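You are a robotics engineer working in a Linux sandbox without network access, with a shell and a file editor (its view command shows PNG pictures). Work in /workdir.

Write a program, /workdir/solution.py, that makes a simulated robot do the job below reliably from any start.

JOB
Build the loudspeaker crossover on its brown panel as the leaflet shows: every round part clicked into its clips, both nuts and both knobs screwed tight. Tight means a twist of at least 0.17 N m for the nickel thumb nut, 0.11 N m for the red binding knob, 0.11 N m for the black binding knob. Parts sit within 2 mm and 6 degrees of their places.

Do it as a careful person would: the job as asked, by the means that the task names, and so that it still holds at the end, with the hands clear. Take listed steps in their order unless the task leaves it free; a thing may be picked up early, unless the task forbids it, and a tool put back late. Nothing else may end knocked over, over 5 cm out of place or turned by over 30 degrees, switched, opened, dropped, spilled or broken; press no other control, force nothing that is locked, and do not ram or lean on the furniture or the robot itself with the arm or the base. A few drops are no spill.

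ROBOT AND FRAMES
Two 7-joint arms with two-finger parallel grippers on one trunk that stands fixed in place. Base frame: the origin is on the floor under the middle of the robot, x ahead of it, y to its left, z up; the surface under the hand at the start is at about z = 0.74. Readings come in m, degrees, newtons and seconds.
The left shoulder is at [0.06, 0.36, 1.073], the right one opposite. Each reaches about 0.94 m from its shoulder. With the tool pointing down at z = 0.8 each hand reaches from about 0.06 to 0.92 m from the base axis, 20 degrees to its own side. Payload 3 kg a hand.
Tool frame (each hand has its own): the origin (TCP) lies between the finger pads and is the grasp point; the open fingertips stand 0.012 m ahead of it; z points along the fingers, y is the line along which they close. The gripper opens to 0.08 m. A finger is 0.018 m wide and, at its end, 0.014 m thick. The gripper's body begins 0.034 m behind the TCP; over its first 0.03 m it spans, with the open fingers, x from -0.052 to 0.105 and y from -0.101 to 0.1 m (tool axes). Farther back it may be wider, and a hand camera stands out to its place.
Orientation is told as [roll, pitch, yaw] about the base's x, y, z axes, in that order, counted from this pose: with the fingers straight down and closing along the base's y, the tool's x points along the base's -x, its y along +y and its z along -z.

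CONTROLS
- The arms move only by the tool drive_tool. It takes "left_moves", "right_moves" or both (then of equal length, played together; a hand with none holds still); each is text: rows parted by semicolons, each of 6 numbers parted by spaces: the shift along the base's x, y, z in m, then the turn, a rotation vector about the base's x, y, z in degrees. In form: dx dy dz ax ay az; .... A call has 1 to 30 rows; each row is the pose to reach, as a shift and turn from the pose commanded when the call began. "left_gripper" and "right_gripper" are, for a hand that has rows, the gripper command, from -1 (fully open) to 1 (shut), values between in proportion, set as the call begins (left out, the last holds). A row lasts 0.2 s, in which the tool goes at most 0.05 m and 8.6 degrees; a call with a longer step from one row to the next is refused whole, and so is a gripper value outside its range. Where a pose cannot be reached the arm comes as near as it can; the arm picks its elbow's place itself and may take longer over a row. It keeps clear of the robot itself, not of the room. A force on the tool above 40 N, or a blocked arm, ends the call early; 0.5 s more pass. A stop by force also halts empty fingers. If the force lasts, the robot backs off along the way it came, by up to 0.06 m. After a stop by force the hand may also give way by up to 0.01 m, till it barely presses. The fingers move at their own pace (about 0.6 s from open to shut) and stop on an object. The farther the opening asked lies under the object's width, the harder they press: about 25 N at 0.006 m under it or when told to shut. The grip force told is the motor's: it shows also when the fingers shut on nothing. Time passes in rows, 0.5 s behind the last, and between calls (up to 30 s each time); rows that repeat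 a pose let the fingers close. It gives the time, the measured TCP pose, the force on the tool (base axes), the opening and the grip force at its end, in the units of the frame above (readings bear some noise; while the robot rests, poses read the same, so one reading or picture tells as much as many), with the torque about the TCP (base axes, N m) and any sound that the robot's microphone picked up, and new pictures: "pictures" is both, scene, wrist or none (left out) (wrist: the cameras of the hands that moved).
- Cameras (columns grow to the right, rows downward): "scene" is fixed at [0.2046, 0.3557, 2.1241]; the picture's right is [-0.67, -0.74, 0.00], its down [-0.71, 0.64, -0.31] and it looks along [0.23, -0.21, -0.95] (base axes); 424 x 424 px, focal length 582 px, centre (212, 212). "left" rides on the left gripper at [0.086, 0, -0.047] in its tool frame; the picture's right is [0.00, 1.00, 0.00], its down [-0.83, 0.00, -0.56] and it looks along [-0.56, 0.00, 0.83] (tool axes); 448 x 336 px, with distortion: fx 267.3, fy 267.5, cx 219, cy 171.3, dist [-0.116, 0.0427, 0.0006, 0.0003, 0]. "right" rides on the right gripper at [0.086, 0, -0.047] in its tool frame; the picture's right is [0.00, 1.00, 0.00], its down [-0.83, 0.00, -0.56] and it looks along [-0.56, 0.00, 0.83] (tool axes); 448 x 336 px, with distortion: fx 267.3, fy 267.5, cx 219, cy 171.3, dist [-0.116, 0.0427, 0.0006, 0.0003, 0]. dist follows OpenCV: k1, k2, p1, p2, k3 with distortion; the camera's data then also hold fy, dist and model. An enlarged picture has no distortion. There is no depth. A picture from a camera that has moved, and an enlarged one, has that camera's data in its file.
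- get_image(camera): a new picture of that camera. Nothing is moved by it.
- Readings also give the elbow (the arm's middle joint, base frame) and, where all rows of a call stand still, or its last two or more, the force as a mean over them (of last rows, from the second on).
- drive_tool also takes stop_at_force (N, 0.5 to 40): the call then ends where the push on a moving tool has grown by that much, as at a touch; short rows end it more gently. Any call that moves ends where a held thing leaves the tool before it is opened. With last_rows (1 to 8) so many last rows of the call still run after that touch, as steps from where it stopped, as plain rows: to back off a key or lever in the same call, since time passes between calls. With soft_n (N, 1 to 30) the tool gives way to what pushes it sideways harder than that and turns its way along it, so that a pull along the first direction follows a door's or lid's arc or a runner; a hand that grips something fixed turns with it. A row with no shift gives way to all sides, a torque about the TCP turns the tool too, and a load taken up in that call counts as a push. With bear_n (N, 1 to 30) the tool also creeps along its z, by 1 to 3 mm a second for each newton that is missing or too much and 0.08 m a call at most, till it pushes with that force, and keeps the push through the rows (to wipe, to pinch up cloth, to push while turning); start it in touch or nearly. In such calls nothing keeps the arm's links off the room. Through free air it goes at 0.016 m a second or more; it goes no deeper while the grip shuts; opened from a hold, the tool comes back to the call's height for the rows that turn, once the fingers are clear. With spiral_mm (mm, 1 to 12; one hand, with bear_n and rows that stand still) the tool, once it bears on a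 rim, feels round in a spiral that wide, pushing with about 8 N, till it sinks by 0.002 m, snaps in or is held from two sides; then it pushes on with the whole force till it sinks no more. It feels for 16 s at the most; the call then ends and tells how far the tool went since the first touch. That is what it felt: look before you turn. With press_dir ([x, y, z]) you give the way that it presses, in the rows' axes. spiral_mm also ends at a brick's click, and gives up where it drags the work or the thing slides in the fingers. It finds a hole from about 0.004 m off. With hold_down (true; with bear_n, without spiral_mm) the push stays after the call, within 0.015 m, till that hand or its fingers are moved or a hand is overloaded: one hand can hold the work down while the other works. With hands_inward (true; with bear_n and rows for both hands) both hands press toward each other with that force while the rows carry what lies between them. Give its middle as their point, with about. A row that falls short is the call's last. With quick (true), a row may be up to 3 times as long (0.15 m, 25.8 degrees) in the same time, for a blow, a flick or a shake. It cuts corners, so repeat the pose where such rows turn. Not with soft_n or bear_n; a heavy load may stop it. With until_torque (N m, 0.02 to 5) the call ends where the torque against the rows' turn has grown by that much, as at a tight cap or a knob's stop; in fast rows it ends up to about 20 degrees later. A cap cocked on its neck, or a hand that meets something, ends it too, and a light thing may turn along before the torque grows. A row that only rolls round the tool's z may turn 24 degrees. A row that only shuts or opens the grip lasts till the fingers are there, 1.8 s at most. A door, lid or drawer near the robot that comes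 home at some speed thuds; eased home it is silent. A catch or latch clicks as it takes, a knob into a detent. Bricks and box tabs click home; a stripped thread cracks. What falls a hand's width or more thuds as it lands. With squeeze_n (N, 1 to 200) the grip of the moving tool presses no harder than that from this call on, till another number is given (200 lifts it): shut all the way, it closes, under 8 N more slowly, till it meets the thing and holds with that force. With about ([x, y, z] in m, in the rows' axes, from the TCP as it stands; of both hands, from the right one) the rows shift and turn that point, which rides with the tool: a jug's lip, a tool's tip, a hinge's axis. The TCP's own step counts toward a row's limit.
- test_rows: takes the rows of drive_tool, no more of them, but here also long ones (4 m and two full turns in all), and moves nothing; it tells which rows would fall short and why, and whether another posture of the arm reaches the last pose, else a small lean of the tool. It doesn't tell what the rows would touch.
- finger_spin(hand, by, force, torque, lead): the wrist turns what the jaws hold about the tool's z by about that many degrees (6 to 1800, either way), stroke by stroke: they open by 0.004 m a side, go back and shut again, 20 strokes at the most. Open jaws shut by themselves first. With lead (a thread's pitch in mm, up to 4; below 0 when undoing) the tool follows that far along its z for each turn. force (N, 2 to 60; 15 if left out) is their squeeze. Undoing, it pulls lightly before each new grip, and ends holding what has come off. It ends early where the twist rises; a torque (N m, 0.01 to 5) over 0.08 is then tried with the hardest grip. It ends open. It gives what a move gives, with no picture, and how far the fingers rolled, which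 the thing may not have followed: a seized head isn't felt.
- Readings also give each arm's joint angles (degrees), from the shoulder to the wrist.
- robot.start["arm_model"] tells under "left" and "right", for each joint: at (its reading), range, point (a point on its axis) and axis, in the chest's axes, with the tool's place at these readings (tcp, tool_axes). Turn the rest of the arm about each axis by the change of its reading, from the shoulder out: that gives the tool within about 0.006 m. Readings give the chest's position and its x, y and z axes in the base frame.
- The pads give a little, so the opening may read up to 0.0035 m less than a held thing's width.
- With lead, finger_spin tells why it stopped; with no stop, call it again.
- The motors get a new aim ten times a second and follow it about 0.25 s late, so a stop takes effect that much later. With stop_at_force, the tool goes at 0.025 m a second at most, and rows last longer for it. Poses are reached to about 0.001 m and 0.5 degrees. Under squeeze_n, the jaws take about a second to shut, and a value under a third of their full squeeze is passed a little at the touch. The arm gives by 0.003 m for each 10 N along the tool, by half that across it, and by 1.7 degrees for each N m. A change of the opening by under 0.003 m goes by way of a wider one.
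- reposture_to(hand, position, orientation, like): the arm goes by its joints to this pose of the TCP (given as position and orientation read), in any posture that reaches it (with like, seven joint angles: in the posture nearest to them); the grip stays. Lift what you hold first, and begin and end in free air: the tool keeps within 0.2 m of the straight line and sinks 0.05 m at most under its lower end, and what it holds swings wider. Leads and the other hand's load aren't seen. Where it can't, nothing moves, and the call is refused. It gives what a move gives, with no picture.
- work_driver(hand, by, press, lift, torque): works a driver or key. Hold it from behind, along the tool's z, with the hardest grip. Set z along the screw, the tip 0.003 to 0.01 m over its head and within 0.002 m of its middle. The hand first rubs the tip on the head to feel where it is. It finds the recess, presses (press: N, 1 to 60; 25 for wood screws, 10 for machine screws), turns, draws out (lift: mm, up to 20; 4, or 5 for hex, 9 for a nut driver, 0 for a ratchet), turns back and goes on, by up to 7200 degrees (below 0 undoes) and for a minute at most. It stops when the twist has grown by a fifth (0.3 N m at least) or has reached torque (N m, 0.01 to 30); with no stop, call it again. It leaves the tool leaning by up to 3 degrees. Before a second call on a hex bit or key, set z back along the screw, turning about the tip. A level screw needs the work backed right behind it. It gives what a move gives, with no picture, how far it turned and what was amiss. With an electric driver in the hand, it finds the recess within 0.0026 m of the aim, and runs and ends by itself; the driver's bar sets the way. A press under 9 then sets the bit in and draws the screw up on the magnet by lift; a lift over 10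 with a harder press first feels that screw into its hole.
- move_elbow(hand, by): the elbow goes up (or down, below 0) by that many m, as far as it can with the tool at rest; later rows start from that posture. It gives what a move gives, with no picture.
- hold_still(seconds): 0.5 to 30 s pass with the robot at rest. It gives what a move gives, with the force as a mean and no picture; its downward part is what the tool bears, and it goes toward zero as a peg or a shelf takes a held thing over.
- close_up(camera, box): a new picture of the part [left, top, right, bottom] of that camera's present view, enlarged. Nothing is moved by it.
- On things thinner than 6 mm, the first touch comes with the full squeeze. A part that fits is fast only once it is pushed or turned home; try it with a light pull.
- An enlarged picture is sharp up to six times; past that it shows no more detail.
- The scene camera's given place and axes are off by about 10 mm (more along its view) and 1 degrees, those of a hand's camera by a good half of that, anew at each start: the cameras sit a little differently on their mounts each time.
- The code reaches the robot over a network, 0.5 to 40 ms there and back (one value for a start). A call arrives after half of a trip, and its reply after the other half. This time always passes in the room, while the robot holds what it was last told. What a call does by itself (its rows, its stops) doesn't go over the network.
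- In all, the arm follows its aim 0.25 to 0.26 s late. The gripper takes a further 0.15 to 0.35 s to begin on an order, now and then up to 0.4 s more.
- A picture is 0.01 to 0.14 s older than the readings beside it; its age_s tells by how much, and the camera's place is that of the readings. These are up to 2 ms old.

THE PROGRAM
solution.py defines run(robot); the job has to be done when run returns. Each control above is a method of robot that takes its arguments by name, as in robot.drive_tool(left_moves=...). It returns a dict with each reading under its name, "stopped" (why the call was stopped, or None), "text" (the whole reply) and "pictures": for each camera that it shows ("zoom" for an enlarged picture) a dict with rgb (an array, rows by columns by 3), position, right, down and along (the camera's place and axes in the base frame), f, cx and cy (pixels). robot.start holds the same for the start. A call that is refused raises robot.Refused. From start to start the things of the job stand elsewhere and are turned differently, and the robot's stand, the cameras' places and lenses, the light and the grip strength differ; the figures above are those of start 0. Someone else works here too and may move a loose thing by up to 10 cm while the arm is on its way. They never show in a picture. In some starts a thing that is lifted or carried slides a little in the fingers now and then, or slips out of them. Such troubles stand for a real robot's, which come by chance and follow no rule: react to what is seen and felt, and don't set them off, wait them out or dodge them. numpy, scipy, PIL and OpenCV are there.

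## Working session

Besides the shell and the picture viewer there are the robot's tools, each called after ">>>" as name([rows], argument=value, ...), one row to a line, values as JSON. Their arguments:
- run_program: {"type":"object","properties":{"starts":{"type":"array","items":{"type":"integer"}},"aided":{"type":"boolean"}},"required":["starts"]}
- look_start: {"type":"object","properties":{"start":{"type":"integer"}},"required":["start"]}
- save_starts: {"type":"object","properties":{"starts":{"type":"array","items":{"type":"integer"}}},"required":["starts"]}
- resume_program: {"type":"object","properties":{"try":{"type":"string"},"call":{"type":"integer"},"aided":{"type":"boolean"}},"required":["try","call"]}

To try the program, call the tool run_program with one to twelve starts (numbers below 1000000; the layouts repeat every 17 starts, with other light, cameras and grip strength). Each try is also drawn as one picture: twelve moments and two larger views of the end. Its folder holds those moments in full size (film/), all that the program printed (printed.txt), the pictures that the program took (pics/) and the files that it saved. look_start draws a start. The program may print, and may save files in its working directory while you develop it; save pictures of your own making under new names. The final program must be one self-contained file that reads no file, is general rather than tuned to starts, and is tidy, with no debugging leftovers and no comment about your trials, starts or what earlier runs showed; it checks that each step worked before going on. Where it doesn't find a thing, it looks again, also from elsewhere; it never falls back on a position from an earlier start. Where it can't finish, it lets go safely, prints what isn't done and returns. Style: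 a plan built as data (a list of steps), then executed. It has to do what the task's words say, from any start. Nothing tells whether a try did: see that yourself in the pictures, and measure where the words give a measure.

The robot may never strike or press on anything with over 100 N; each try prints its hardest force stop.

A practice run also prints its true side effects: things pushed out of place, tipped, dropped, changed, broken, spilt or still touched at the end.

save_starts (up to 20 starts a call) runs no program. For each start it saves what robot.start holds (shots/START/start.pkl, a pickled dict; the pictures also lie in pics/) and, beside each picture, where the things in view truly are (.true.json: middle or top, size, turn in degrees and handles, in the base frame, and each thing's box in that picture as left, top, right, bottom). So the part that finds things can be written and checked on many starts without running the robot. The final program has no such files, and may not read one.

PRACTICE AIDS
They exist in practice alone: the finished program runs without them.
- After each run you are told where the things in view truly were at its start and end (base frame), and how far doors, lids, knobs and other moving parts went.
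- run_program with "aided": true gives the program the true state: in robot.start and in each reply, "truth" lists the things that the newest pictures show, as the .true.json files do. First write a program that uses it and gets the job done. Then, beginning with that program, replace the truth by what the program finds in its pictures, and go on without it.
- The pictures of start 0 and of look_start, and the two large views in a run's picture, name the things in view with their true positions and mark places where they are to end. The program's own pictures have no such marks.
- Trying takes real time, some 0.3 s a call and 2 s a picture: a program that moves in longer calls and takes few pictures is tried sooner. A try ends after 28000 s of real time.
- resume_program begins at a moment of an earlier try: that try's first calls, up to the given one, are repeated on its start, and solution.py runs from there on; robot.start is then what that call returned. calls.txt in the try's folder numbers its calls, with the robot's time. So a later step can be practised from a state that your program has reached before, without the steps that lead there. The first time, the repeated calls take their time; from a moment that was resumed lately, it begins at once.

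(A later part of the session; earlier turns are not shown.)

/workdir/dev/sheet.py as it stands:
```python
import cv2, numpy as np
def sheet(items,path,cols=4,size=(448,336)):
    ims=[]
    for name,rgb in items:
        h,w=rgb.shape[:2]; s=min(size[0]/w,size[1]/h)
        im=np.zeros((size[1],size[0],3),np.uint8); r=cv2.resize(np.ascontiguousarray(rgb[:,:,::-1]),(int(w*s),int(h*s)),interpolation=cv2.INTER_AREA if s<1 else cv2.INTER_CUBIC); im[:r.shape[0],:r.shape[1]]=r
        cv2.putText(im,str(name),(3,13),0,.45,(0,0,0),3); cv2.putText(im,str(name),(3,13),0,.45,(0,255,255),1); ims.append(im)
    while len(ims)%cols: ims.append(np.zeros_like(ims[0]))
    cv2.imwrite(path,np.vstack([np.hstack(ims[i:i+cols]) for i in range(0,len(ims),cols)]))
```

```bash
cd /workdir && cat src/c_parts.py src/c_plan.py
```

```text
# ---------------------------------------------------------------- the parts and their looks

# Colours as (brightness, red less green, blue less green) on the scale of log_colour, and how far each may stray.
COLOURS = {
    'metal': ((0.0, -0.08, 0.06), (0.5, 0.17, 0.12)),
    'nickel': ((0.15, -0.02, 0.0), (0.45, 0.07, 0.07)),
    'white': ((0.3, 0.0, -0.02), (0.3, 0.06, 0.06)),
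    'cream': ((0.3, 0.01, -0.075), (0.3, 0.05, 0.04)),
    'grey': ((-0.4, -0.05, 0.08), (0.24, 0.06, 0.06)),
    'black': ((-1.1, -0.08, 0.1), (0.35, 0.15, 0.1)),
    'green': ((-0.5, -0.47, -0.28), (0.35, 0.15, 0.11)),
    'blue': ((-0.4, -0.45, 0.52), (0.35, 0.15, 0.1)),
    'red': ((-0.6, 0.98, 0.02), (0.35, 0.25, 0.13)),
    'yellow': ((-0.16, 0.15, -1.05), (0.35, 0.07, 0.22)),
    'copper': ((-0.55, 0.47, -0.44), (0.45, 0.17, 0.17)),
    'brass': ((-0.3, 0.22, -0.75), (0.35, 0.12, 0.2)),
    'hole': ((-1.2, 0.0, 0.0), (0.9, 2.0, 2.0)),
}


class Kind:
    """A turned part of a length along its axis and a width across it, in mm. Its outline runs from the middle of its
    foot to that of its top: corners (radius, height from the middle), each with the colour of the face that follows.
    Bite is how far the fingertips should reach past the middle of its waist."""

    def __init__(self, name, colour, length, width, bite, outline):
        self.name, self.colour, self.bite = name, colour, bite * MM
        self.length, self.radius, self.rod = length * MM, width / 2 * MM, length > 2 * width
        corners = np.array([corner[:2] for corner in outline], np.float32)
        self.corners, self.colours = corners, [corner[2] for corner in outline]
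        self.sided = not np.allclose(corners, corners[::-1] * [1, -1])
        self.waist = corners[corners[:, 0] > width / 2 - 0.8][[0, -1]]
        spans = np.diff(corners, axis=0)
        lengths = np.linalg.norm(spans, axis=1)
        normals = spans[:, ::-1] * [1, -1] / lengths[:, None]
        rims, flanks, faces = [], [], []
        for i, (r, h) in enumerate(corners[1:-1]):
            count = int(np.clip(3 * r, 12, 44))
            for t in np.arange(0.5, count) * 2 * np.pi / count:
                rims.append([*revolved(r, h, t), -math.sin(t), math.cos(t), 0, *revolved(*normals[i], t),
                             *revolved(*normals[i + 1], t), 2 * np.pi * r / count])
        for i in np.flatnonzero(lengths > 1.7):
            count = math.ceil(lengths[i] / 3)
            steps = corners[i] + np.arange(0.5, count)[:, None] / count * spans[i]
            if normals[i, 0] > 0.9:
                flanks += [[r, h, side, lengths[i] / count] for r, h in steps for side in (-1, 1)]
            mean, stray = COLOURS[outline[i][2]]
            for k, (r, h) in enumerate(steps[::2]):
                around = int(np.clip(1.2 * r, 4, 12))
                area = r * lengths[i] / around / len(steps[::2])
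                faces += [[*revolved(r, h, t), *revolved(*normals[i], t), *mean, *stray, area / math.sqrt(stray[0] * stray[1])]
                          for t in (np.arange(around) + 0.38 * k) * 2 * np.pi / around]
        self.rims, self.flanks, self.faces = (np.array(rows, np.float32) for rows in (rims, flanks, faces))


def revolved(radius, height, angle):
    return radius * math.cos(angle), radius * math.sin(angle), height


def mirrored(half):
    """The outline of a part that is the same either way up, from its lower half."""
    return half + [(r, -h, half[max(i - 1, 0)][2]) for i, (r, h, _) in reversed(list(enumerate(half)))]


def rod(name, colour, length, width):
    r, h = width / 2 - 0.12, length / 2 - 0.15
    return Kind(name, colour, length, width, 9.5,
                mirrored([(0, -h, 'metal'), (r, -h, 'metal'), (r - 0.05, 7 - h, colour)]))


def ring(name, colour, length, width, bite):
    r, h = width / 2 - 0.35, length / 2 - 0.1
    return Kind(name, colour, length, width, bite, mirrored([(0, -h, 'hole'), (3.3, -h, colour), (r, -h, colour)]))


def air_coil(name, length, width):
    r, h = width / 2, length / 2 - 0.2
    return Kind(name, 'cream', length, width, 7,
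                mirrored([(0, -h, 'hole'), (3.5, -h, 'cream'), (r, -h, 'cream'), (r - 1, 1.2 - h, 'copper')]))


def knob(name, colour):
    return Kind(name, colour, 18, 18, 4,
                [(0, -8.7, 'hole'), (3.5, -8.7, colour), (8.85, -8.5, colour), (8.85, 5.5, colour),
                 (7.65, 8.7, colour), (3.5, 8.8, 'brass'), (1.75, 8.8, 'hole'), (0, 8.8, None)])


FUSE = rod('white speaker fuse', 'white', 46, 14)
RESISTOR = rod('green power resistor', 'green', 52, 14)
BLUE_CAPACITOR = rod('blue film capacitor', 'blue', 46, 16)
RED_CAPACITOR = rod('red tweeter capacitor', 'red', 50, 20)
IRON_COIL = rod('iron-cored coil', 'copper', 58, 24)
YELLOW_CAPACITOR = rod('yellow film capacitor', 'yellow', 56, 26)
BLACK_COLLAR = ring('black post collar', 'black', 8, 20, 2.4)
RED_COLLAR = ring('red post collar', 'red', 8, 20, 2.4)
BLACK_KNOB = knob('black binding knob', 'black')
RED_KNOB = knob('red binding knob', 'red')
LARGE_COIL = air_coil('large air coil', 26, 56)
SMALL_COIL = air_coil('small air coil', 20, 42)
DISC = ring('clamp disc', 'grey', 5, 32, 4)
NUT = Kind('nickel thumb nut', 'nickel', 15, 24, 7,
           [(0, -7.4, 'hole'), (3.6, -7.4, 'nickel'), (5.8, -7.3, 'metal'), (5.9, -1.3, 'nickel'), (11.9, -1.2, 'metal'),
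            (11.35, 7.35, 'nickel'), (3.6, 7.5, 'hole'), (0, 7.5, None)])


@dataclass(eq=False)
class Part:
    kind: Kind
    centre: np.ndarray
    axis: np.ndarray
    match: float = 0.0

    def waist(self):
        return self.centre + self.kind.waist[:, 1].mean() * MM * self.axis

    def out_of(self, place, axes):
        """This part, given in a frame with that place and those axes, in the base frame."""
        return Part(self.kind, place + axes @ self.centre, axes @ self.axis, self.match)

    def into(self, place, axes):
        return Part(self.kind, axes.T @ (self.centre - place), axes.T @ self.axis, self.match)


class Sight:
    """An undistorted view made ready for matching: its colours against the camera's white, and its edges."""

    def __init__(self, view, white, valid=None):
        self.view = view
        smooth = cv2.GaussianBlur(view.rgb.astype(np.float32), (0, 0), 0.9)
        self.colour = log_colour(smooth) - np.float32(white)
        across, down = (cv2.Sobel(np.sqrt(smooth + 20), cv2.CV_32F, *order) / 8 for order in ((1, 0), (0, 1)))
        twice = np.dstack([(across ** 2 - down ** 2).sum(2), 2 * (across * down).sum(2)])
        strength = np.sqrt(np.linalg.norm(twice, axis=2)) + 1e-6
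        angle = np.arctan2(twice[..., 1], twice[..., 0]) / 2
        self.valid = np.ones(strength.shape, bool) if valid is None else valid
        grain = np.percentile(strength[self.valid], 35) + 0.01
        crest = cv2.Canny(*((strength * 1000 * f(angle)).clip(-3e4, 3e4).astype(np.int16) for f in (np.cos, np.sin)),
                          2000 * grain, 2000 * grain, L2gradient=True) > 0
        weight = np.clip((strength / grain - 2) / 4, 0, 1) * (crest & self.valid)
        self.edges = (twice * (weight / strength ** 2)[..., None]).astype(np.float32)
        self.blurred = {}

    def near(self, point, radius):
        """The piece of this sight that shows what lies within radius of a point."""
        half = self.view.focal[0] * radius / ((point - self.view.place) @ self.view.axes[:, 2])
        low, high = (np.int32(self.view.pixel(point) + k * half).clip(0, self.view.size) for k in (-1, 1))
        piece, window = copy.copy(self), np.s_[low[1]:high[1], low[0]:high[0]]
        piece.view = copy.copy(self.view)
        piece.view.centre, piece.view.size = self.view.centre - low, high - low
        piece.colour, piece.edges, piece.blurred = self.colour[window].copy(), self.edges[window].copy(), {}
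        return piece

    def edge_map(self, blur):
        """Edges spread over about blur pixels, as vectors at twice the angle of their normals."""
        blur = 1.5 ** max(0, round(math.log(blur, 1.5)))
        if blur not in self.blurred:
            self.blurred[blur] = cv2.GaussianBlur(self.edges, (0, 0), blur) * np.float32(2.5 * blur)
        return self.blurred[blur]


def in_view(kind, centres, axes, sight, blur):
    """How well the edges and the colours of a view, each from 0 to 1, fit the part at each of many poses."""
    view = sight.view
    middle, along = np.float32((centres - view.place) @ view.axes / MM), np.float32(axes @ view.axes)
    rise = -(middle * along).sum(1, keepdims=True)
    toward = -middle - rise * along + np.float32(1e-3)
    out = np.linalg.norm(toward, axis=1, keepdims=True)
    frame = np.stack([toward / out, np.cross(along, toward / out), along], 2)

    def seen(x, y, z):
        clear = np.ones((len(out), x.shape[-1]), bool)
        for radius, height in kind.waist:
            t = (height - z) / (rise - z + np.float32(1e-4))
            clear &= (t < 1e-3) | ((x + t * (out - x)) ** 2 + (y - t * y) ** 2 > (radius - 0.3) ** 2)
        return clear

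    def facing(points, normals):
        return out * normals[:, 0] + rise * normals[:, 2] - (points * normals).sum(1)

    def sample(image, q):
        """The image's values at points in the camera's axes, and a weight that is small for those outside it."""
        x, y = (q[:, k] / q[:, 2] * np.float32(view.focal[k]) + np.float32(view.centre[k]) for k in (0, 1))
        within = (x > 0) & (y > 0) & (x < view.size[0] - 1) & (y < view.size[1] - 1)
        return cv2.remap(image, x, y, cv2.INTER_LINEAR), np.where(within, np.float32(1), np.float32(0.3))

    rims, flanks, faces = kind.rims, kind.flanks, kind.faces
    cos = np.minimum(flanks[:, 0] / out, 1)
    flank = np.stack([flanks[:, 0] * cos, flanks[:, 0] * flanks[:, 2] * np.sqrt(1 - cos ** 2), flanks[:, 1] + 0 * cos], 1)
    shown = np.maximum(facing(rims[:, :3], rims[:, 6:9]), facing(rims[:, :3], rims[:, 9:12])) > 0
    weight = np.hstack([(shown & seen(*rims[:, :3].T)) * rims[:, 12],
                        ((cos < 1) & seen(*flank.swapaxes(0, 1))) * flanks[:, 3]])
    q = np.concatenate([frame @ rims[:, :3].T, frame @ flank], 2) + middle[..., None]
    run = np.concatenate([frame @ rims[:, 3:6].T, np.repeat(along[..., None], len(flanks), 2)], 2)
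    u, v = (run[:, k] - q[:, k] / q[:, 2] * run[:, 2] for k in (0, 1))
    size = u * u + v * v + np.float32(1e-6)
    edges, within = sample(sight.edge_map(blur * view.focal[0] / np.median(middle[:, 2])), q)
    cos, sin = (v * v - u * u) / size, -2 * u * v / size
    agree = np.clip(edges[..., 0] * cos + edges[..., 1] * sin, 0, 1)
    weight *= np.sqrt(size) * within

    def all_round(w):
        """A sum of weights that is small where they lie on lines of one direction only."""
        return np.sqrt(np.maximum(w.sum(1) ** 2 - (w * cos).sum(1) ** 2 - (w * sin).sum(1) ** 2, 0))

    outline = all_round(agree * weight) / (all_round(weight) + 1e-6)

    colours, within = sample(sight.colour, frame @ faces[:, :3].T + middle[..., None])
    weight = np.maximum(facing(faces[:, :3], faces[:, 3:6]), 0) * seen(*faces[:, :3].T) * faces[:, 12] * within
    off = (colours - faces[:, 6:9]) / faces[:, 9:12]
    alike = 1 / (1 + np.einsum('ijk,ijk->ij', off, off) ** 2 / 9)
    return outline, (alike * weight).sum(1) / (weight.sum(1) + 1e-6)


def likeness(kind, centres, axes, sights, blur):
    """The mean fit over the views; blur is the slack of the edges in mm."""
    fits = [in_view(kind, centres, axes, sight, blur) for sight in sights]
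    return np.mean([0.65 * outline + 0.35 * colour for outline, colour in fits], 0)


def end_pattern(part, sight):
    """How well the rings on the end of a part that faces the camera agree with the view, from -1 to 1."""
    kind, toward = part.kind, unit(sight.view.place - part.centre) @ part.axis
    points, colours = [], []
    for (r, h), (next_r, next_h), colour in zip(kind.corners, kind.corners[1:], kind.colours):
        if min(h * np.sign(toward), next_h * np.sign(toward)) > kind.length / MM / 2 - 0.6:
            for radius in np.arange(min(r, next_r) + 0.5, max(r, next_r) - 0.4, 0.7):
                points += [revolved(radius, h, t) for t in np.arange(0, 2 * np.pi, 0.8 / radius)]
            colours += [COLOURS[colour][0]] * (len(points) - len(colours))
    frame = np.vstack([np.linalg.svd(part.axis[None])[2][1:], part.axis])
    pixels = np.float32(sight.view.pixel(part.centre + np.array(points) @ frame * MM))
    shown = cv2.remap(sight.colour, pixels[None], None, cv2.INTER_LINEAR, borderMode=cv2.BORDER_REPLICATE)[0]
    return abs(toward) * unit((shown - shown.mean(0)).ravel()) @ unit((colours - np.mean(colours, 0)).ravel())


def refine(part, sights, shift, tilt, finest=0.25, penalty=None, frame=np.eye(3), count=140):
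    """The pose near the part's that fits the views best. Shift (mm) and tilt (degrees) say how far to search, in one
    number or in one for each axis of the frame."""
    chance = np.random.default_rng(0)
    lever = max(part.kind.radius, part.kind.length / 2) / MM
    sideways = np.linalg.svd(part.axis[None])[2][1:]

    def poses(states):
        axes = part.axis + states[:, 3:] @ sideways / lever
        return part.centre + states[:, :3] * MM, axes / np.linalg.norm(axes, axis=1, keepdims=True)

    def score(states, blur):
        centres, axes = poses(states)
        return likeness(part.kind, centres, axes, sights, blur) - (penalty(centres, axes) if penalty else 0)

    ways = block_diag(frame * shift, sideways @ np.cross(frame.T, part.axis).T * np.radians(tilt) * lever)
    best, mean, spread = np.zeros(5), np.zeros(5), ways @ ways.T
    for _ in range(24):
        width, ways = np.linalg.eigh(spread)
        width = np.sqrt(np.abs(width))
        states = np.vstack([best, mean + chance.normal(size=(count, 5)) @ (ways * width).T])
        order = np.argsort(-score(states, max(finest, 0.5 * width[3])))[:count // 8]
        best, away = states[order[0]], states[order] - mean
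        mean, spread = mean + away.mean(0), 0.25 * spread + 0.75 * away.T @ away / len(away)
        if width[-1] < 0.6 * finest:
            break
    centres, axes = poses(mean[None])
    return Part(part.kind, centres[0], axes[0], float(score(mean[None], max(0.5, 1.5 * finest))[0]))


# ---------------------------------------------------------------- the plan

@dataclass(frozen=True)
class Step:
    """One part to fit: spot is [ahead, left] from the panel's middle and base the height of the part's underside over
    the panel, in mm; twist (N m) is what makes a screwed part tight."""
    action: str
    kind: Kind
    spot: tuple
    base: float
    twist: float = 0.0

    def seated(self, panel):
        """The part in its place."""
        half = self.kind.radius if self.kind.rod else self.kind.length / 2
        axis = turn(UP, math.degrees(panel[3])) @ LEFT if self.kind.rod else UP
        return Part(self.kind, panel_to_base(panel, [*self.spot, self.base + half / MM]), axis)

    def entry(self):
        """How far over its place the part first meets its clips or its post."""
        return 1.6 * self.kind.radius if self.kind.rod else (POST_HEIGHTS[self.spot] - self.base) * MM


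LARGE_POST, SMALL_POST, RED_POST, BLACK_POST = (ring[:2] for ring in RINGS)
POST_HEIGHTS = {LARGE_POST: 41, SMALL_POST: 35, RED_POST: 21, BLACK_POST: 21}
CRADLES = [(IRON_COIL, (90, 42)), (RED_CAPACITOR, (30, 42)), (BLUE_CAPACITOR, (30, -42)), (RESISTOR, (-30, 42)),
           (YELLOW_CAPACITOR, (-30, -42)), (RESISTOR, (-90, 42)), (FUSE, (-90, -42))]

PLAN = [
    Step('clip', FUSE, (-64, -86), 5),
    Step('clip', RESISTOR, (-27, -86), 5),
    Step('clip', RESISTOR, (10, -86), 5),
    Step('clip', BLUE_CAPACITOR, (-58, 0), 5),
    Step('clip', RED_CAPACITOR, (-10, 0), 5),
    Step('clip', IRON_COIL, (-62, 86), 5),
    Step('clip', YELLOW_CAPACITOR, (-15, 86), 5),
    Step('slip', BLACK_COLLAR, BLACK_POST, 0),
    Step('slip', RED_COLLAR, RED_POST, 0),
    Step('screw', BLACK_KNOB, BLACK_POST, 8, twist=0.11),
    Step('screw', RED_KNOB, RED_POST, 8, twist=0.11),
    Step('slip', LARGE_COIL, LARGE_POST, 0),
    Step('slip', SMALL_COIL, SMALL_POST, 0),
    Step('slip', DISC, LARGE_POST, 26),
    Step('slip', DISC, SMALL_POST, 20),
    Step('screw', NUT, LARGE_POST, 31, twist=0.17),
    Step('screw', NUT, SMALL_POST, 25, twist=0.17),
]
```

```bash
cd /workdir && cat src/d_table.py
```

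```text
# ---------------------------------------------------------------- the table and what lies on it

def joined(tiles):
    """One view from enlarged pictures that a camera took from one place."""
    first, focal = tiles[0], 560.0
    spans = np.array([(np.array([[0, 0], tile.size - 1]) - tile.centre) / tile.focal for tile in tiles]) * focal
    low, high = spans[:, 0].min(0), spans[:, 1].max(0)
    size = tuple((high - low).astype(int))
    total, cover = 0, 1e-6
    for tile in tiles:
        gain = focal / tile.focal
        warp = np.c_[np.diag(gain), -tile.centre * gain - low]
        fade = np.outer(*(np.minimum(np.arange(n), np.arange(n)[::-1]).clip(1, 30) - 1 for n in tile.size[::-1]))
        fade = cv2.warpAffine(np.float32(fade), warp, size)[..., None]
        total, cover = total + fade * cv2.warpAffine(tile.rgb, warp, size), cover + fade
    view = copy.copy(first)
    view.rgb, view.size = np.uint8(total / cover), np.array(size)
    view.focal, view.centre = np.array([focal, focal]), -low
    return view, cv2.erode(np.uint8(cover[..., 0] > 0.5), np.ones((9, 9)), borderValue=0) > 0


def surface(part, spacing=1.0):
    """Points all over a part."""
    corners = part.kind.corners
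    along = np.r_[0, np.cumsum(np.linalg.norm(np.diff(corners, axis=0), axis=1))]
    r, h = (np.interp(np.r_[np.arange(0, along[-1], spacing), along], along, corners[:, k]) for k in (0, 1))
    angles = np.arange(0, 2 * np.pi, spacing * MM / part.kind.radius)
    circle = np.c_[np.cos(angles), np.sin(angles)] @ np.linalg.svd(part.axis[None])[2][1:]
    return part.centre + (r[:, None, None] * circle + h[:, None, None] * part.axis).reshape(-1, 3) * MM


def reach_down(kind, axes):
    """How far under its middle a part's lowest point lies."""
    cos = axes[..., 2, None]
    return (kind.corners[:, 0] * np.sqrt(np.maximum(1 - cos ** 2, 0)) - kind.corners[:, 1] * cos).max(-1) * MM


def holder(kind, wall):
    """Points (mm) on the two clips or cradles of a part that lies along y; wall is their thickness beside it."""
    side, end = kind.radius / MM + wall, kind.length / MM / 2
    ahead, left = np.meshgrid(np.linspace(-side, side, math.ceil(2 * side) + 1), np.linspace(end - 7, end + 2.5, 11))
    points = np.c_[ahead.ravel(), left.ravel(), np.zeros(ahead.size)]
    return np.vstack([points, points * [1, -1, 1]])


def disc(radius):
    return cv2.getStructuringElement(cv2.MORPH_ELLIPSE, (2 * radius + 1, 2 * radius + 1))


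def grown(mask, radius):
    return cv2.dilate(np.uint8(mask), disc(radius)) > 0


class Table:
    """A map of the table, from views of it: what is bare, what is tray, and how high the rest may stand."""
    STEP, SHAPE = 2 * MM, (400, 620)

    def __init__(self, panel, sights):
        self.corner = panel[:2] - [0.36, 0.58]
        self.xy = self.corner + np.moveaxis(np.indices(self.SHAPE), 0, -1) * self.STEP
        tints = np.vstack([sight.colour[::8, ::8][sight.valid[::8, ::8]] for sight in sights])
        counts, *_ = np.histogram2d(tints[:, 1], tints[:, 2], np.arange(-1.5, 1.5, 0.06))
        counts[22:28, 22:28] = 0
        peak = np.array(np.unravel_index(counts.argmax(), counts.shape)) * 0.06 - 1.47
        self.tint = np.median(tints[np.linalg.norm(tints[:, 1:] - peak, axis=1) < 0.1], 0)
        self.bare, self.tray, self.seen = np.zeros((3, *self.SHAPE), bool)
        self.take(sights)
        self.top = cv2.fillConvexPoly(np.zeros(self.SHAPE, np.uint8), cv2.convexHull(cv2.findNonZero(
            np.uint8(~grown(~self.bare, 3)))), 1)
        self.top = grown(self.top, 3)
        self.tray &= self.top & ~self.bare
        self.slope = self.leaflets(panel)
        self.cradles = self.find_cradles(panel)
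        self.ground = self.doubt = None

    def take(self, sights):
        """Makes these the views in which parts are looked for."""
        self.sights, self.things = sights, []
        for sight in sights:
            off = sight.colour - self.tint
            bare = (np.linalg.norm(off[..., 1:], axis=2) < 0.11) & (np.abs(off[..., 0] + 0.15) < 0.65)
            bare = cv2.morphologyEx(np.uint8(bare), cv2.MORPH_OPEN, disc(3))
            plain = ~grown(np.linalg.norm(sight.edges, axis=2) > 0.4, 3) & (bare == 0)
            plain &= np.linalg.norm(sight.colour[..., 1:], axis=2) < 0.2
            count, patches = cv2.connectedComponents(cv2.morphologyEx(np.uint8(plain), cv2.MORPH_OPEN, disc(4)))
            areas = np.bincount(self.laid(sight, np.uint16(patches), TRAY_Z).ravel(), minlength=count) * self.STEP ** 2
            tray = (patches > 0) & (areas[patches] > 0.0045)
            self.bare |= self.laid(sight, bare, TABLE_Z) > 0
            self.tray |= self.laid(sight, np.uint8(tray), TRAY_Z) > 0
            self.seen |= self.laid(sight, np.ones_like(bare), TABLE_Z) > 0
            self.things.append((bare == 0) & ~grown(tray, 4))

    def laid(self, sight, image, z):
        """An image of that view laid on the map at a height; zero where the view doesn't reach."""
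        square = np.float32([[0, 0], [0, 1], [1, 1], [1, 0]]) * 20
        near = sight.view.on_plane(sight.view.sight(sight.view.size / 2), z)[0]
        square += np.float32((near[:2] - self.corner)[::-1] / self.STEP)
        pixels = sight.view.pixel(np.c_[self.corner + square[:, ::-1] * self.STEP, np.full(4, z)])
        warp = cv2.getPerspectiveTransform(square, np.float32(pixels))
        ahead = (self.xy - sight.view.place[:2]) @ sight.view.axes[:2, 2] > (sight.view.place[2] - z) * sight.view.axes[2, 2]
        return ahead * cv2.warpPerspective(image * sight.valid, warp, self.SHAPE[::-1],
                                           flags=cv2.INTER_NEAREST | cv2.WARP_INVERSE_MAP)

    def cells(self, points):
        at = np.rint((points[..., :2] - self.corner) / self.STEP).astype(int)
        return at[..., 0].clip(0, self.SHAPE[0] - 1), at[..., 1].clip(0, self.SHAPE[1] - 1)

    def leaflets(self, panel):
        """The height of what leans behind the work: it rises from where the bare table is last seen."""
        x = self.xy[..., 0]
        foot = np.where(grown(~grown(~self.bare, 1), 1), x, 0).max(0) + self.STEP
        hidden = (foot > panel[0] + 0.1) & (foot < np.where(self.seen, x, 0).max(0) - 0.008)
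        foot = grey_closing(np.where(hidden, foot, x.max() + 0.01), 35)
        return np.where(x >= foot, np.minimum(TABLE_Z + 0.004 + LEAFLET_SLOPE * (x - foot), TABLE_Z + LEAFLET_HEIGHT), 0)

    def find_cradles(self, panel):
        """The heights of the cradles on the tray to the left of the panel, once its outline is laid on the map."""
        walls = np.vstack([holder(kind, 3.5) + [*spot, 1.7 * kind.radius / MM + 0.5] for kind, spot in CRADLES])
        sketch = np.zeros((341, 341), np.float32)
        for margin, weight in ((8, -1), (0, 1)):
            ahead, left = np.array(TRAY_SIZE) // 2 + margin
            sketch[170 - ahead:171 + ahead, 170 - left:171 + left] = weight
        sketch[tuple(np.int32(walls[:, :2].round() + 170).T)] = -6
        sketch, shown, best = cv2.GaussianBlur(sketch, (0, 0), 1.5), np.float32(self.tray) - self.bare, (-np.inf,)
        for yaw in range(-30, 31):
            warp = cv2.getRotationMatrix2D((170, 170), yaw, MM / self.STEP) - [[0, 0, 85], [0, 0, 85]]
            scores = cv2.filter2D(shown, -1, cv2.warpAffine(sketch, warp, (171, 171)), borderType=cv2.BORDER_CONSTANT)
            _, score, _, at = cv2.minMaxLoc(scores, np.uint8(self.xy[..., 1] > panel[1] + 0.1))
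            best = max(best, (score, *self.xy[at[::-1]], TRAY_Z, math.radians(yaw)))
        log('tray', round(best[0]), np.round(np.array(best[1:3]) - panel[:2], 3), round(math.degrees(best[4])))  #DEV
        return self.raised(np.zeros(self.SHAPE), panel_to_base(np.array(best[1:]), walls))

    def raised(self, heights, points):
        heights = heights.copy()
        np.maximum.at(heights, self.cells(points), points[:, 2])
        return heights

    def on_panel(self, panel, margin=0):
        local = base_to_panel(panel, np.dstack([self.xy, np.zeros(self.SHAPE)]))
        return (np.abs(local[..., :2]) < np.array(PANEL_SIZE[:2]) / 2 + margin).all(-1)

    def with_panel(self, panel):
        """The heights of the ground with the panel, its clips and its posts."""
        post = np.mgrid[-2:3, -2:3, :1].reshape(3, -1).T
        fittings = [holder(step.kind, 2.5) + [*step.spot, step.base + 2 * step.kind.radius / MM] if step.kind.rod else
                    post + [*step.spot, POST_HEIGHTS[step.spot]] for step in PLAN]
        return self.raised(np.where(self.on_panel(panel), np.maximum(self.ground, PANEL_Z), self.ground),
                           panel_to_base(panel, np.vstack(fittings)))

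    def level(self, panel, parts):
        """Works out the ground's height, and where there may be something on it besides these parts and the panel."""
        other = np.zeros(self.SHAPE, bool)
        for sight in self.sights:
            shown = np.ones(sight.valid.shape, np.uint8)
            for part in parts:
                pixels = sight.view.pixel(surface(part, 3.0))
                if sight.view.shows(pixels).any():
                    cv2.fillConvexPoly(shown, cv2.convexHull(np.int32(pixels.round())), 0)
            shown = cv2.erode(shown, disc(7))
            other |= (self.laid(sight, shown, TABLE_Z) > 0) & (self.laid(sight, shown, TRAY_Z) > 0)
        near_parts = grown(self.with_parts(np.zeros(self.SHAPE), parts) > 0, 10)
        known = self.bare | self.tray
        nearest = tuple(distance_transform_edt(~known, return_distances=False, return_indices=True))
        tray = (self.tray[nearest] | (grown(self.tray, 3) & ~known)) & ~self.on_panel(panel, 2)
        self.ground = np.max([np.where(tray, TRAY_Z, TABLE_Z), self.slope, self.cradles], 0)
        rims = grown(self.bare, 4) & grown(self.tray, 4)
        self.doubt = ~(known | rims | (near_parts & ~other) | self.on_panel(panel, 6) | grown(self.cradles > 0, 6))

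    def with_parts(self, heights, parts):
        return self.raised(heights, np.vstack([np.zeros((0, 3))] + [surface(part) for part in parts]))

    def sights_on(self, point, count=3):
        """The nearest views that show a point well."""
        def shows(sight):
            pixels = sight.view.pixel(point + 0.018 * np.array([[1, 0, 0], [-1, 0, 0], [0, 1, 0], [0, -1, 0]]))
            return sight.view.shows(pixels).all() and sight.valid[tuple(np.int32(pixels).T[::-1])].all()

        best = sorted(filter(shows, self.sights), key=lambda sight: np.linalg.norm(sight.view.place - point))
        return [sight.near(point, 0.065) for sight in best[:count]]

    def leads(self, kind, allowed):
        """Places where something stands that has a part's colour, the likeliest first."""
        mean, stray = COLOURS[kind.colour]
        alike = [1 / (1 + cv2.transform(((sight.colour - np.float32(mean)) / np.float32(stray)) ** 2,
                                        np.ones((1, 3))) ** 2 / 9) * things + np.float32(1e-6)
                 for sight, things in zip(self.sights, self.things)]
        top = 1.7 * kind.radius if kind.rod else kind.length
        score = 0
        for z in (TABLE_Z + top, TRAY_Z + top):
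            maps = np.array([self.laid(sight, image, z) for sight, image in zip(self.sights, alike)])
            score = np.maximum(score, maps.sum(0) / np.maximum((maps > 0).sum(0), 1))
        score = cv2.GaussianBlur(np.float32(score * allowed), (0, 0), 0.4 * kind.radius / self.STEP)
        for _ in range(110):
            _, best, _, at = cv2.minMaxLoc(score)
            if best < 0.14:
                break
            yield self.xy[at[::-1]]
            cv2.circle(score, at, round(max(0.012, 0.35 * kind.length, 0.8 * kind.radius) / self.STEP), 0, -1)

    def resting(self, kind):
        """A penalty on poses that reach into the table or a leaflet, or hang in the air."""
        def penalty(centres, axes):
            at = self.cells(centres)
            foot = centres[:, 2] - reach_down(kind, axes) - TABLE_Z
            odd = ~self.top[at] | (self.slope[at] > TABLE_Z + 0.01)
            steep = kind.rod * np.clip(np.abs(axes[:, 2]) - 0.35, 0, 0.5)
            return 30 * np.maximum(-foot - 0.001, 0) + 10 * np.maximum(foot - 0.028, 0) + 0.2 * odd + 0.4 * steep
        return penalty

    def search(self, kind, allowed, count):
        """The best finds of a kind of part among the allowed cells."""
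        penalty, finds = self.resting(kind), []
        for spot in self.leads(kind, allowed):
            sights = self.sights_on(np.r_[spot, TRAY_Z])[:2]
            finds += guesses(kind, spot, sights, penalty) if sights else []
        for keep, shift, tilt, finest in ((8 * count + 14, 3.0, 15, 1.2), (2 * count + 3, 1.5, 6, 0.5)):
            finds = [(part, self.sights_on(part.centre)) for part in best_apart(finds, keep)]
            finds = [refine(part, sights, shift, tilt, finest, penalty, count=100) for part, sights in finds if sights]
        finds = [(part, self.sights_on(part.centre)) for part in finds]
        finds = [(likeliest([part], sights, 0.5, penalty), len(sights)) for part, sights in finds if sights]
        return [replace(part, match=part.match - 0.12 * (views == 1)) for part, views in finds]

    def find_parts(self, panel, wanted, known, phantoms):
        """Finds loose parts, as many of each kind as wanted tells: first round the panel, then on it and far off.
        Phantoms are earlier finds that a closer look did not bear out."""
        parts, finds = [], []
        free = self.top & (self.slope < TABLE_Z + 0.012) & (self.with_parts(np.zeros(self.SHAPE), known) == 0)
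        usual = ~self.on_panel(panel, 2) & (np.abs(self.xy[..., 1] - panel[1]) < 0.4)
        for area, handicap, least in ((usual, 0, LIKELY), (grown(~usual, 5), 0.08, LEAST)):
            for kind, count in wanted.items():
                missing = count - sum(part.kind is kind for part in parts)
                for part in self.search(kind, free & area, missing) if missing > 0 else []:
                    refuted = sum(ghost.kind is kind and np.linalg.norm(ghost.centre - part.centre) < 0.008
                                  for ghost in phantoms)
                    finds.append(replace(part, match=part.match - handicap - 0.12 * refuted))
            for part in sorted(finds, key=lambda part: -part.match):
                if part.match > least and sum(other.kind is part.kind for other in parts) < wanted[part.kind]:
                    parts += [] if any(overlap(part, other) for other in parts + known) else [part]
        return parts


def best_apart(finds, count):
    """The best finds, leaving out those that repeat a better one."""
    kept = []
    for part in sorted(finds, key=lambda part: -part.match):
        if not any(np.linalg.norm(part.centre - other.centre) < 0.003 and abs(part.axis @ other.axis) > 0.97
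                   for other in kept):
            kept.append(part)
    return kept[:count]


def inside(part, points):
    along = (points - part.centre) @ part.axis
    out = np.linalg.norm(points - part.centre - along[:, None] * part.axis, axis=1)
    return (np.abs(along) < part.kind.length / 2) & (out < part.kind.radius)


def overlap(part, other):
    return any(inside(b, a.centre + 0.7 * (surface(a, 4.0) - a.centre)).mean() > 0.15
               for a, b in ((part, other), (other, part)))


def guesses(kind, spot, sights, penalty, scatter=5.0, count=500):
    """The likeliest poses of a part near a spot: one lying, one at any lean and, unless it is a rod, one standing."""
    chance, finds = np.random.default_rng(1), []
    for spread in [(1, 1, 0), (1, 1, 0.25)] if kind.rod else [(1, 1, 0), (1, 1, 1.5), (0, 0, 1)]:
        axes = chance.normal(size=(count, 3)) * spread
        axes /= np.linalg.norm(axes, axis=1, keepdims=True)
        foot = chance.choice([TABLE_Z, TRAY_Z, TRAY_Z + (0.004 if kind.rod else 0.008)], count, p=[0.5, 0.35, 0.15])
        centres = np.c_[spot + chance.normal(size=(count, 2)) * scatter * MM, foot + reach_down(kind, axes)]
        scores = likeness(kind, centres, axes, sights, 2.0) - penalty(centres, axes)
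        finds.append(Part(kind, centres[scores.argmax()], axes[scores.argmax()], scores.max()))
    return finds


def likeliest(parts, sights, finest, penalty):
    """The best of some poses of a part. One with a top and a foot is also tried the other way up."""
    best = max(parts, key=lambda part: part.match)
    if not best.kind.sided:
        return best
    parts = best_apart([part for part in parts if part.match > best.match - 0.12], 3)
    parts += [refine(Part(part.kind, 2 * part.waist() - part.centre, -part.axis), sights, 1.5, 8, finest, penalty)
              for part in parts]
    return max(parts, key=lambda part: part.match + 0.25 * np.mean([end_pattern(part, sight) for sight in sights]))


def close_fit(part, sights, penalty):
    """The pose of a part as close views show it, searched more widely where it isn't plainly as expected. Its match is
    that of the view which agrees least."""
    tries = [refine(part, sights, 1.5, 4)]
    if tries[0].match < SURE + 0.15 * part.kind.sided:
        wide = [part] + guesses(part.kind, part.centre[:2], sights, penalty, 8.0, 1500)
        tries += [refine(refine(guess, sights, 4, 15, 1.0, penalty), sights, 1.5, 5) for guess in wide]
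    best = max(tries, key=lambda part: part.match)
    if best.match < SURE + 0.15 * part.kind.sided and not part.kind.rod:
        turned = [replace(best, axis=unit(revolved(1, rise, t))) for rise in (-1, 0, 1) for t in np.arange(10) * np.pi / 5]
        turned = best_apart([refine(guess, sights, 3, 15, 0.6, penalty, count=100) for guess in turned], 4)
        tries += [refine(guess, sights, 1.5, 5) for guess in turned]
    found = likeliest(tries, sights, 0.25, None)
    return replace(found, match=min(likeness(found.kind, found.centre[None], found.axis[None], [sight], 0.5)[0]
                                    for sight in sights))


def follow_panel(views, panel, mount, covers, yaws):
    """The panel's place as views from one point show its print, and the number of points of the print that agree.
    Covers are the parts that may hide some of it, yaws the turns from its last place that are tried."""
    points = panel_to_base(panel, LINE_POINTS)
    rays = views[0].place - points
    ways = (points[:, None] + (rays / rays[:, 2:])[:, None] * np.arange(0.5, 90, 2)[:, None] * MM).reshape(-1, 3)
    hidden = np.zeros(len(points), bool)
    for part in covers:
        hidden |= inside(part, ways).reshape(len(points), -1).any(1)

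    def fit(start, bonus):
        state = prior = np.r_[start, mount]
        slack = np.r_[0.002, 0.002, 0.0004, 0.003, 1e-7 * np.ones(6)]
        for width in (2.5, 1.5, 1):
            lines = [find_lines(view, state[:4], width) for view in views]
            lines = [(which[~hidden[which]], sight[~hidden[which]]) for which, sight in lines]
            state, misses = fit_lines(views, lines, prior, slack, state, 0.2 * width)
        return np.r_[state[:2], panel[2], state[3]], bonus * (misses < 0.3).sum()

    turned = [panel + [0, 0, 0, math.radians(yaw)] for yaw in yaws]
    fits = [fit(panel, 1.1)] + [fit(start + line_shift(views, start, 14), 1.0) for start in turned]
    return max(fits, key=lambda fit: fit[1])
```

```bash
cd /workdir && cat src/e_room.py dev/spy.py dev/sub.py dev/build.sh dev/ks.py
```

```text
# ---------------------------------------------------------------- choosing poses for the hand

# Points on the hand in mm of the tool frame; a finger's y counts outward from its pad.
FINGER = MM * np.array([(x, y, 12.5) for x in np.linspace(-9, 9, 5) for y in np.linspace(0, 14, 5)] +
                       [(x, y, z) for x in (-9, 0, 9) for y, z in ((0, 3), (14, 3), (0, -6), (14, -6), (19, -10), (26, -16))])
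BODY = MM * np.array([(x, y, -34 if abs(y) < 80 else -41) for x in (-15, 15) for y in np.linspace(-101, 101, 17)] +
                     [(x, y, -43 - max(x - 45, 0) / 4) for x in np.linspace(-52, 105, 14) for y in (-22, 0, 22)] +
                     [revolved(r, z, t) for r, z in ((50, -75), (60, -150)) for t in np.arange(12) * np.pi / 6])
FINGERTIP = 0.0125
TILTS = np.arange(-35, 56, 5.0)
SQUARE = {'clip': 10, 'slip': 10, 'screw': 3.5}


def fingers(openings):
    one = FINGER + np.multiply.outer(openings, LEFT / 2)[..., None, :]
    return np.concatenate([one, one * [1, -1, 1]], -2)


class Room:
    """How high things stand on the table: known things spread to the sides by a little (tight) and by more (loose),
    things that may be there (doubtful), and all of them together (highest)."""

    def __init__(self, table, heights):
        self.cells = table.cells
        self.tight, self.loose = (cv2.dilate(np.float32(heights), disc(radius)) for radius in (1, 3))
        self.doubtful = np.float32(table.doubt * (TABLE_Z + UNKNOWN_HEIGHT))
        self.highest = np.maximum(self.loose, cv2.dilate(self.doubtful, disc(3)))

    def sunk(self, heights, places, axes, points):
        """How deep points of the tool frame lie in these heights, at each of many poses."""
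        spots = places[:, None] + points @ axes.swapaxes(1, 2)
        return heights[self.cells(spots)] - spots[..., 2]

    def crowding(self, places, axes, openings):
        """A cost on poses at which the hand touches things or comes near them."""
        points = fingers(openings)
        tight = np.clip(self.sunk(self.tight, places, axes, points) / MM + 1.4, 0, 4)
        loose = np.clip(self.sunk(self.loose, places, axes, points) / MM, 0, 4)
        doubtful = self.sunk(self.doubtful, places, axes, points) > 0.01
        body = np.maximum(self.sunk(self.highest, places, axes, BODY).max(1) / MM + 7, 0)
        return 15 * tight.mean(1) + tight.max(1) + 1.5 * loose.mean(1) + 12 * doubtful.mean(1) + body ** 2 / 2


@dataclass(eq=False)
class Pose:
    arm: Arm
    place: np.ndarray
    axes: np.ndarray
    opening: float
    cost: float

    def back(self, by):
        return self.place - by * self.axes[:, 2]


def tilted(axes, degrees):
    """Tool axes turned about the line along which the fingers close."""
    return axes @ Rotation.from_rotvec(np.multiply.outer(degrees, LEFT), degrees=True).as_matrix()


def skew(kind, axes):
    """The tilt of the hand that makes a part lie or stand as on the panel, from the part's axis in the tool frame."""
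    x, z = axes[..., 0], axes[..., 2]
    angle = np.degrees(np.arctan2(z, x) if kind.rod else np.arctan2(x, -z))
    return np.where(np.abs(axes[..., 1]) > 0.7, 0, angle if kind.sided else wrap(2 * angle) / 2)


def rest_cost(kind, off):
    """A cost on letting a part go that many degrees off its right attitude: it drops back, or stays on its side."""
    off = np.abs(wrap(off) if kind.sided else wrap(2 * off) / 2)
    return np.minimum((off / 7) ** 2, 18 + ((off - 90) / 7) ** 2)


def lean_cost(axes):
    return (np.degrees(np.arccos(np.clip(-axes[..., 2, 2], -1, 1))) / 22) ** 2


def grips(part):
    """Ways to take a part: the tool's axes, the part's width between the pads and a shift along the tool's x."""
    kind, ways = part.kind, []
    level = unit(np.cross(part.axis, UP) + 1e-6 * LEFT)
    lines = [(turn(part.axis, angle) @ level, 2 * kind.radius) for angle in range(0, 360, 10)]
    lines += [(sign * part.axis, kind.length) for sign in (-1, 1) if kind.rod]
    for line, width in lines:
        if abs(line[2]) < 0.6:
            down = unit(line[2] * line - UP)
            upright = np.c_[np.cross(line, down), line, down]
            square = np.clip(-skew(kind, upright.T @ part.axis), TILTS[0], TILTS[-1])
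            for tilt in [square, *TILTS[1::2]]:
                shifts = range(-16, 17, 4) if kind.rod and width < kind.length else (-7, -4, -2, 0, 2, 4, 7)
                axes = tilted(upright, tilt)
                ways += [(axes, width, shift * MM) for shift in shifts]
    return (np.array(column) for column in zip(*ways))


def best_grasp(room, arms, part, seats, step, bias):
    """The best pose in which to take a part, minding what comes after. Seats tells for each arm what it costs to fit
    the part; bias adds the caller's own costs."""
    kind = part.kind
    axes, widths, shifts = grips(part)
    held = part.axis @ axes
    off = skew(kind, held)
    staged = 12 + (rest_cost(kind, off[:, None] - TILTS[1:-1]) + np.abs(TILTS[1:-1]) / 20).min(1)
    square = (np.abs(off) < SQUARE[step.action] - 2) & (np.abs(held[:, 1]) < 0.7)
    direct = np.where(square & (np.abs(shifts) < (0.005 if kind.rod else 0.0025)), 0.4 * np.abs(off), BARRED)
    awkward = lean_cost(axes) + (200 if kind.rod else 500) * np.abs(shifts)
    options = []
    for bite in np.unique(np.maximum(kind.bite - np.array([0, 0.7, 1.4, 2.5, 4, 5, 6.5]) * MM, MM)):
        places = part.waist() + (bite - FINGERTIP) * axes[..., 2] - shifts[:, None] * axes[..., 0]
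        closed = room.crowding(places, axes, widths + 0.003) + room.crowding(places - 0.02 * axes[..., 2], axes, widths + 0.012)
        for play, tax in ((0.014, 0), (0.008, 1.5)):
            costs = closed + room.crowding(places, axes, widths + play) + tax + 0.008 / bite + awkward
            for arm in arms:
                total = costs + arm.strain(places, axes) + np.minimum(direct + seats[arm], staged) + bias(arm, places, axes)
                i = total.argmin()
                options.append(Pose(arm, places[i], axes[i], widths[i] + play, total[i]))
    return min(options, key=lambda pose: pose.cost)


def best_seat(room, arm, held, seat, inertia=0.2):
    """The best pose of the tool that brings a held part (given in the tool frame) to its seat; inertia is the cost of
    turning the hand from where it is."""
    kind = held.kind
    along = math.degrees(math.atan2(seat.axis[1], seat.axis[0]))
    yaws = [along, along + 180] if kind.rod else np.arange(-180, 180, 15)
    axes = tilted(np.array([attitude(yaw=yaw) for yaw in yaws]), skew(kind, held.axis))
    places, openings = seat.centre - axes @ held.centre, np.full(len(axes), 2 * kind.radius + 0.006)
    costs = room.crowding(places + 0.003 * UP, axes, openings) + arm.strain(places, axes) + 0.6 * (1 + axes[:, 0, 0])
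    i = (costs + inertia * np.linalg.norm(axes - arm.axes, axis=(1, 2))).argmin()
    return Pose(arm, places[i], axes[i], openings[i], costs[i])


def best_rest(room, arms, arm, held, panel):
    """The best pose of the tool in which to set a held part down on the free table before the panel."""
    kind = held.kind
    off = skew(kind, held.axis)
    tilts = np.r_[np.clip(off, TILTS[0], TILTS[-1]), TILTS]
    axes = np.concatenate([tilted(attitude(yaw=yaw), tilts) for yaw in range(-180, 180, 30)])
    lying = axes @ held.axis
    wrong = np.tile(rest_cost(kind, off - tilts) * (abs(held.axis[1]) < 0.7), 12) + 4 * lying[:, 0] ** 2
    openings, options = np.full(len(axes), arm.width + 0.008), []
    ring = 0.05 * np.array([revolved(r, 0, t) for r in (0, 0.4, 0.7, 1) for t in np.arange(16) * np.pi / 8])
    for ahead, left in np.mgrid[-130:-261:-30, -180:181:30].reshape(2, -1).T:
        spot = panel_to_base(panel, [ahead, left, -PANEL_SIZE[2]])
        taken = np.mean(room.highest[room.cells(spot + ring)] > TABLE_Z + 0.002)
        if taken < 0.3:
            places = spot + np.outer(reach_down(kind, lying), UP) - axes @ held.centre
            costs = wrong + room.crowding(places + 0.002 * UP, axes, openings) + arm.strain(places, axes) + 0.5 * lean_cost(axes)
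            costs += 200 * taken + sum(100 * max(0.05 - other.slack(spot, TOOL_DOWN), 0) for other in arms) - ahead / 100
            i = costs.argmin()
            options.append(Pose(arm, places[i], axes[i], openings[i], costs[i]))
    if not options:
        raise Trouble('there is no free place on the table')
    return min(options, key=lambda pose: pose.cost)

import pickle, time, traceback
np.set_printoptions(suppress=True, linewidth=250, precision=4)
LOG = open('log.txt', 'w'); CALLS = open('moves.txt', 'w'); KEPT = []
LIMIT = 2300
class G: t = 0; n = 0; truth = {}; off = None; panel = None; robot = None; fresh = []; real = time.time()
def trace(*a): print('   ', *a, file=CALLS, flush=True)
def log(*a): print('%d/%.0f' % (G.n, G.t), *a, file=LOG, flush=True)
class Spy:
    def __init__(s, robot): s.r = robot; s.start = robot.start; s.Refused = robot.Refused; G.robot = s; s.note(robot.start)
    def note(s, r):
        G.t = r.get('time_s', G.t)
        if r.get('truth'):
            G.fresh = r['truth']
            for t in r['truth']:
                if 'panel' in t['name']: G.panel = (np.array(t['centre']), t['yaw'], G.t)
    def __getattr__(s, n):
        def f(**k):
            G.n += 1
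            if G.t > LIMIT: log('TIME LIMIT'); raise SystemError('time limit')
            try: r = getattr(s.r, n)(**k)
            except s.Refused as e: log('REFUSED', n, k, e); raise
            s.note(r)
            heard = [l for l in r['text'].split('\n') if l.startswith('heard') or 'short' in l]
            if heard: log('  ', n, heard, r.get('heard'))
            if n == 'move_elbow': log('elbow', r[k['hand'] + '_elbow'], r[k['hand'] + '_joint angles'], r['stopped'])
            if n == 'drive_tool':
                side = 'left' if 'left_moves' in k else 'right'; rows = k[side + '_moves'].split(';')
                print(G.n, G.t, side[0], len(rows), np.array(rows[-1].split(), float), {a: b for a, b in k.items() if 'moves' not in a}, '->', r[side + '_position'], r[side + '_orientation'], r[side + '_wrist_force'], r[side + '_torque'][2], r[side + '_grip_width'], r[side + '_finger_force'], r[side + '_joint angles'], r[side + '_elbow'], r['stopped'] and r['stopped'][:70], heard, file=CALLS, flush=True)
                if r['stopped'] and 'grew by the amount' not in r['stopped']: log('   stop:', r['stopped'][:150])
            return r
        return f
def true_panel(panel):
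    if G.panel is None or G.t - G.panel[2] > 3: return ''
    G.off = np.zeros(3)
    return 'TRUE err %s yaw %.1f/%.0f' % (((panel[:2] - G.off[:2] - G.panel[0][:2]) * 1000).round(1), np.degrees(panel[3]), G.panel[1])
def nearest(part):
    c = [t for t in G.fresh if t['name'] == part.kind.name]
    return min(c, key=lambda t: np.linalg.norm(t['centre'] - part.centre)) if c else None
def true_error(part):
    t = nearest(part)
    return '' if t is None else 'TRUE err %s tilt %s' % (((part.centre - (0 if G.off is None else G.off) - t['centre']) * 1000).round(1), t['tilt'])
def true_part(part):
    if not G.truth_on: return ''
    side = min(('left', 'right'), key=lambda s: np.linalg.norm(G.bench.arms[s == 'right'].place - part.centre))
    G.robot.close_up(camera=side, box=[190, 240, 250, 285]); t = nearest(part)
    return '' if t is None else 'TRUE %s yaw %s tilt %s' % (t['centre'], t['yaw'], t['tilt'])
def draw(view, part):
    rgb = view.rgb.copy(); k = part.kind; a = part.axis; eye = view.place - part.centre; e1 = unit(eye - (eye @ a) * a + 1e-9); F = np.c_[e1, np.cross(a, e1), a]; e = eye @ F / .001
    r = k.rims; vis = np.maximum(((e - r[:, :3]) * r[:, 6:9]).sum(1), ((e - r[:, :3]) * r[:, 9:12]).sum(1)) > 0
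    f = k.flanks; c = np.minimum(f[:, 0] / e[0], 1); P = np.vstack([r[vis, :3], np.c_[f[:, 0] * c, f[:, 0] * f[:, 2] * np.sqrt(1 - c * c), f[:, 1]]])
    for p in view.pixel(part.centre + P @ F.T * .001): cv2.circle(rgb, tuple(np.rint(p * 16).astype(int).tolist()), 20, (255, 0, 255), -1, cv2.LINE_AA, 4)
    return rgb
def packed(sg): 
    d = dict(sg.view.__dict__); d['rgb'] = cv2.imencode('.png', sg.view.rgb)[1]
    return d, np.packbits(sg.valid), np.median((log_colour(cv2.GaussianBlur(sg.view.rgb.astype(np.float32), (0, 0), .9)) - sg.colour)[::20, ::20].reshape(-1, 3), 0)
def keep(tag, what, sights):
    if tag == 'map':
        G.bench = what; G.truth_on = 'truth' in G.robot.start
        rec = dict(P=what.panel, parts=[(p.kind.name, p.centre, p.axis, p.match) for p in what.loose])
    else:
        rec = dict(part=(what.kind.name, what.centre, what.axis, what.match), tool=(G.bench.arm.place, G.bench.arm.axes), truth=nearest(what), off=G.off)
        cv2.imwrite('k%04d_%s.jpg' % (G.n, tag), np.hstack([cv2.resize(draw(s.view, what), (448, 336)) for s in sights])[..., ::-1])
    pickle.dump(dict(rec, tag=tag, n=G.n, views=[packed(s) for s in sights]), open('k%04d_%s.pkl' % (G.n, tag), 'wb'))
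def last_checks(bench):
    try:
        if bench.table and not bench.held:
            P = bench.panel; bench.find_panel(); log('spot again', bench.spot_panel() - P)
    except Trouble as e: log('last checks', e)
def report(bench):
    log('END done', len(bench.done), 'real %.0f' % (time.time() - G.real), 'panel', bench.panel)
_run = run
def run(robot):
    try: _run(robot)
    except Exception: log(traceback.format_exc()); raise
_co = Bench.carry_out
Bench.carry_out = lambda b, step: _co(b, step) if PLAN.index(step) in ONLY else None
ONLY = (1, 5, 7, 9, 11, 13, 15)
LIMIT = 800
#!/bin/bash
# dev/build.sh [final] : builds solution.py; the dev build keeps the #DEV lines and adds dev/spy.py
cd /workdir
if [ "$1" = final ]; then cat src/[a-y]_*.py | grep -v '#DEV$' > solution.py; else cat src/[a-y]_*.py dev/spy.py "$@" > solution.py; fi
python3 -m py_compile solution.py && wc -l solution.py
import sys,glob,cv2,numpy as np
sys.path.insert(0,'/workdir/dev')
from sheet import sheet
# ks.py RUN from to [pattern]
run=glob.glob('/workdir/runs/'+sys.argv[1])[0]; a,b=int(sys.argv[2]),int(sys.argv[3]); pat=sys.argv[4] if len(sys.argv)>4 else ''
items=[]
for f in sorted(glob.glob(run+'/k*%s.jpg'%pat)):
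    n=int(f.split('/')[-1][1:5])
    if a<=n<=b:
        im=cv2.imread(f)[...,::-1]
        for i in range(im.shape[1]//448): items.append((f.split('/')[-1][1:-4],im[:,448*i:448*i+448].copy()))
sheet(items[:30],'/workdir/v/a.png',cols=min(6,len(items)),size=(300,225) if len(items)>8 else (448,336))
```

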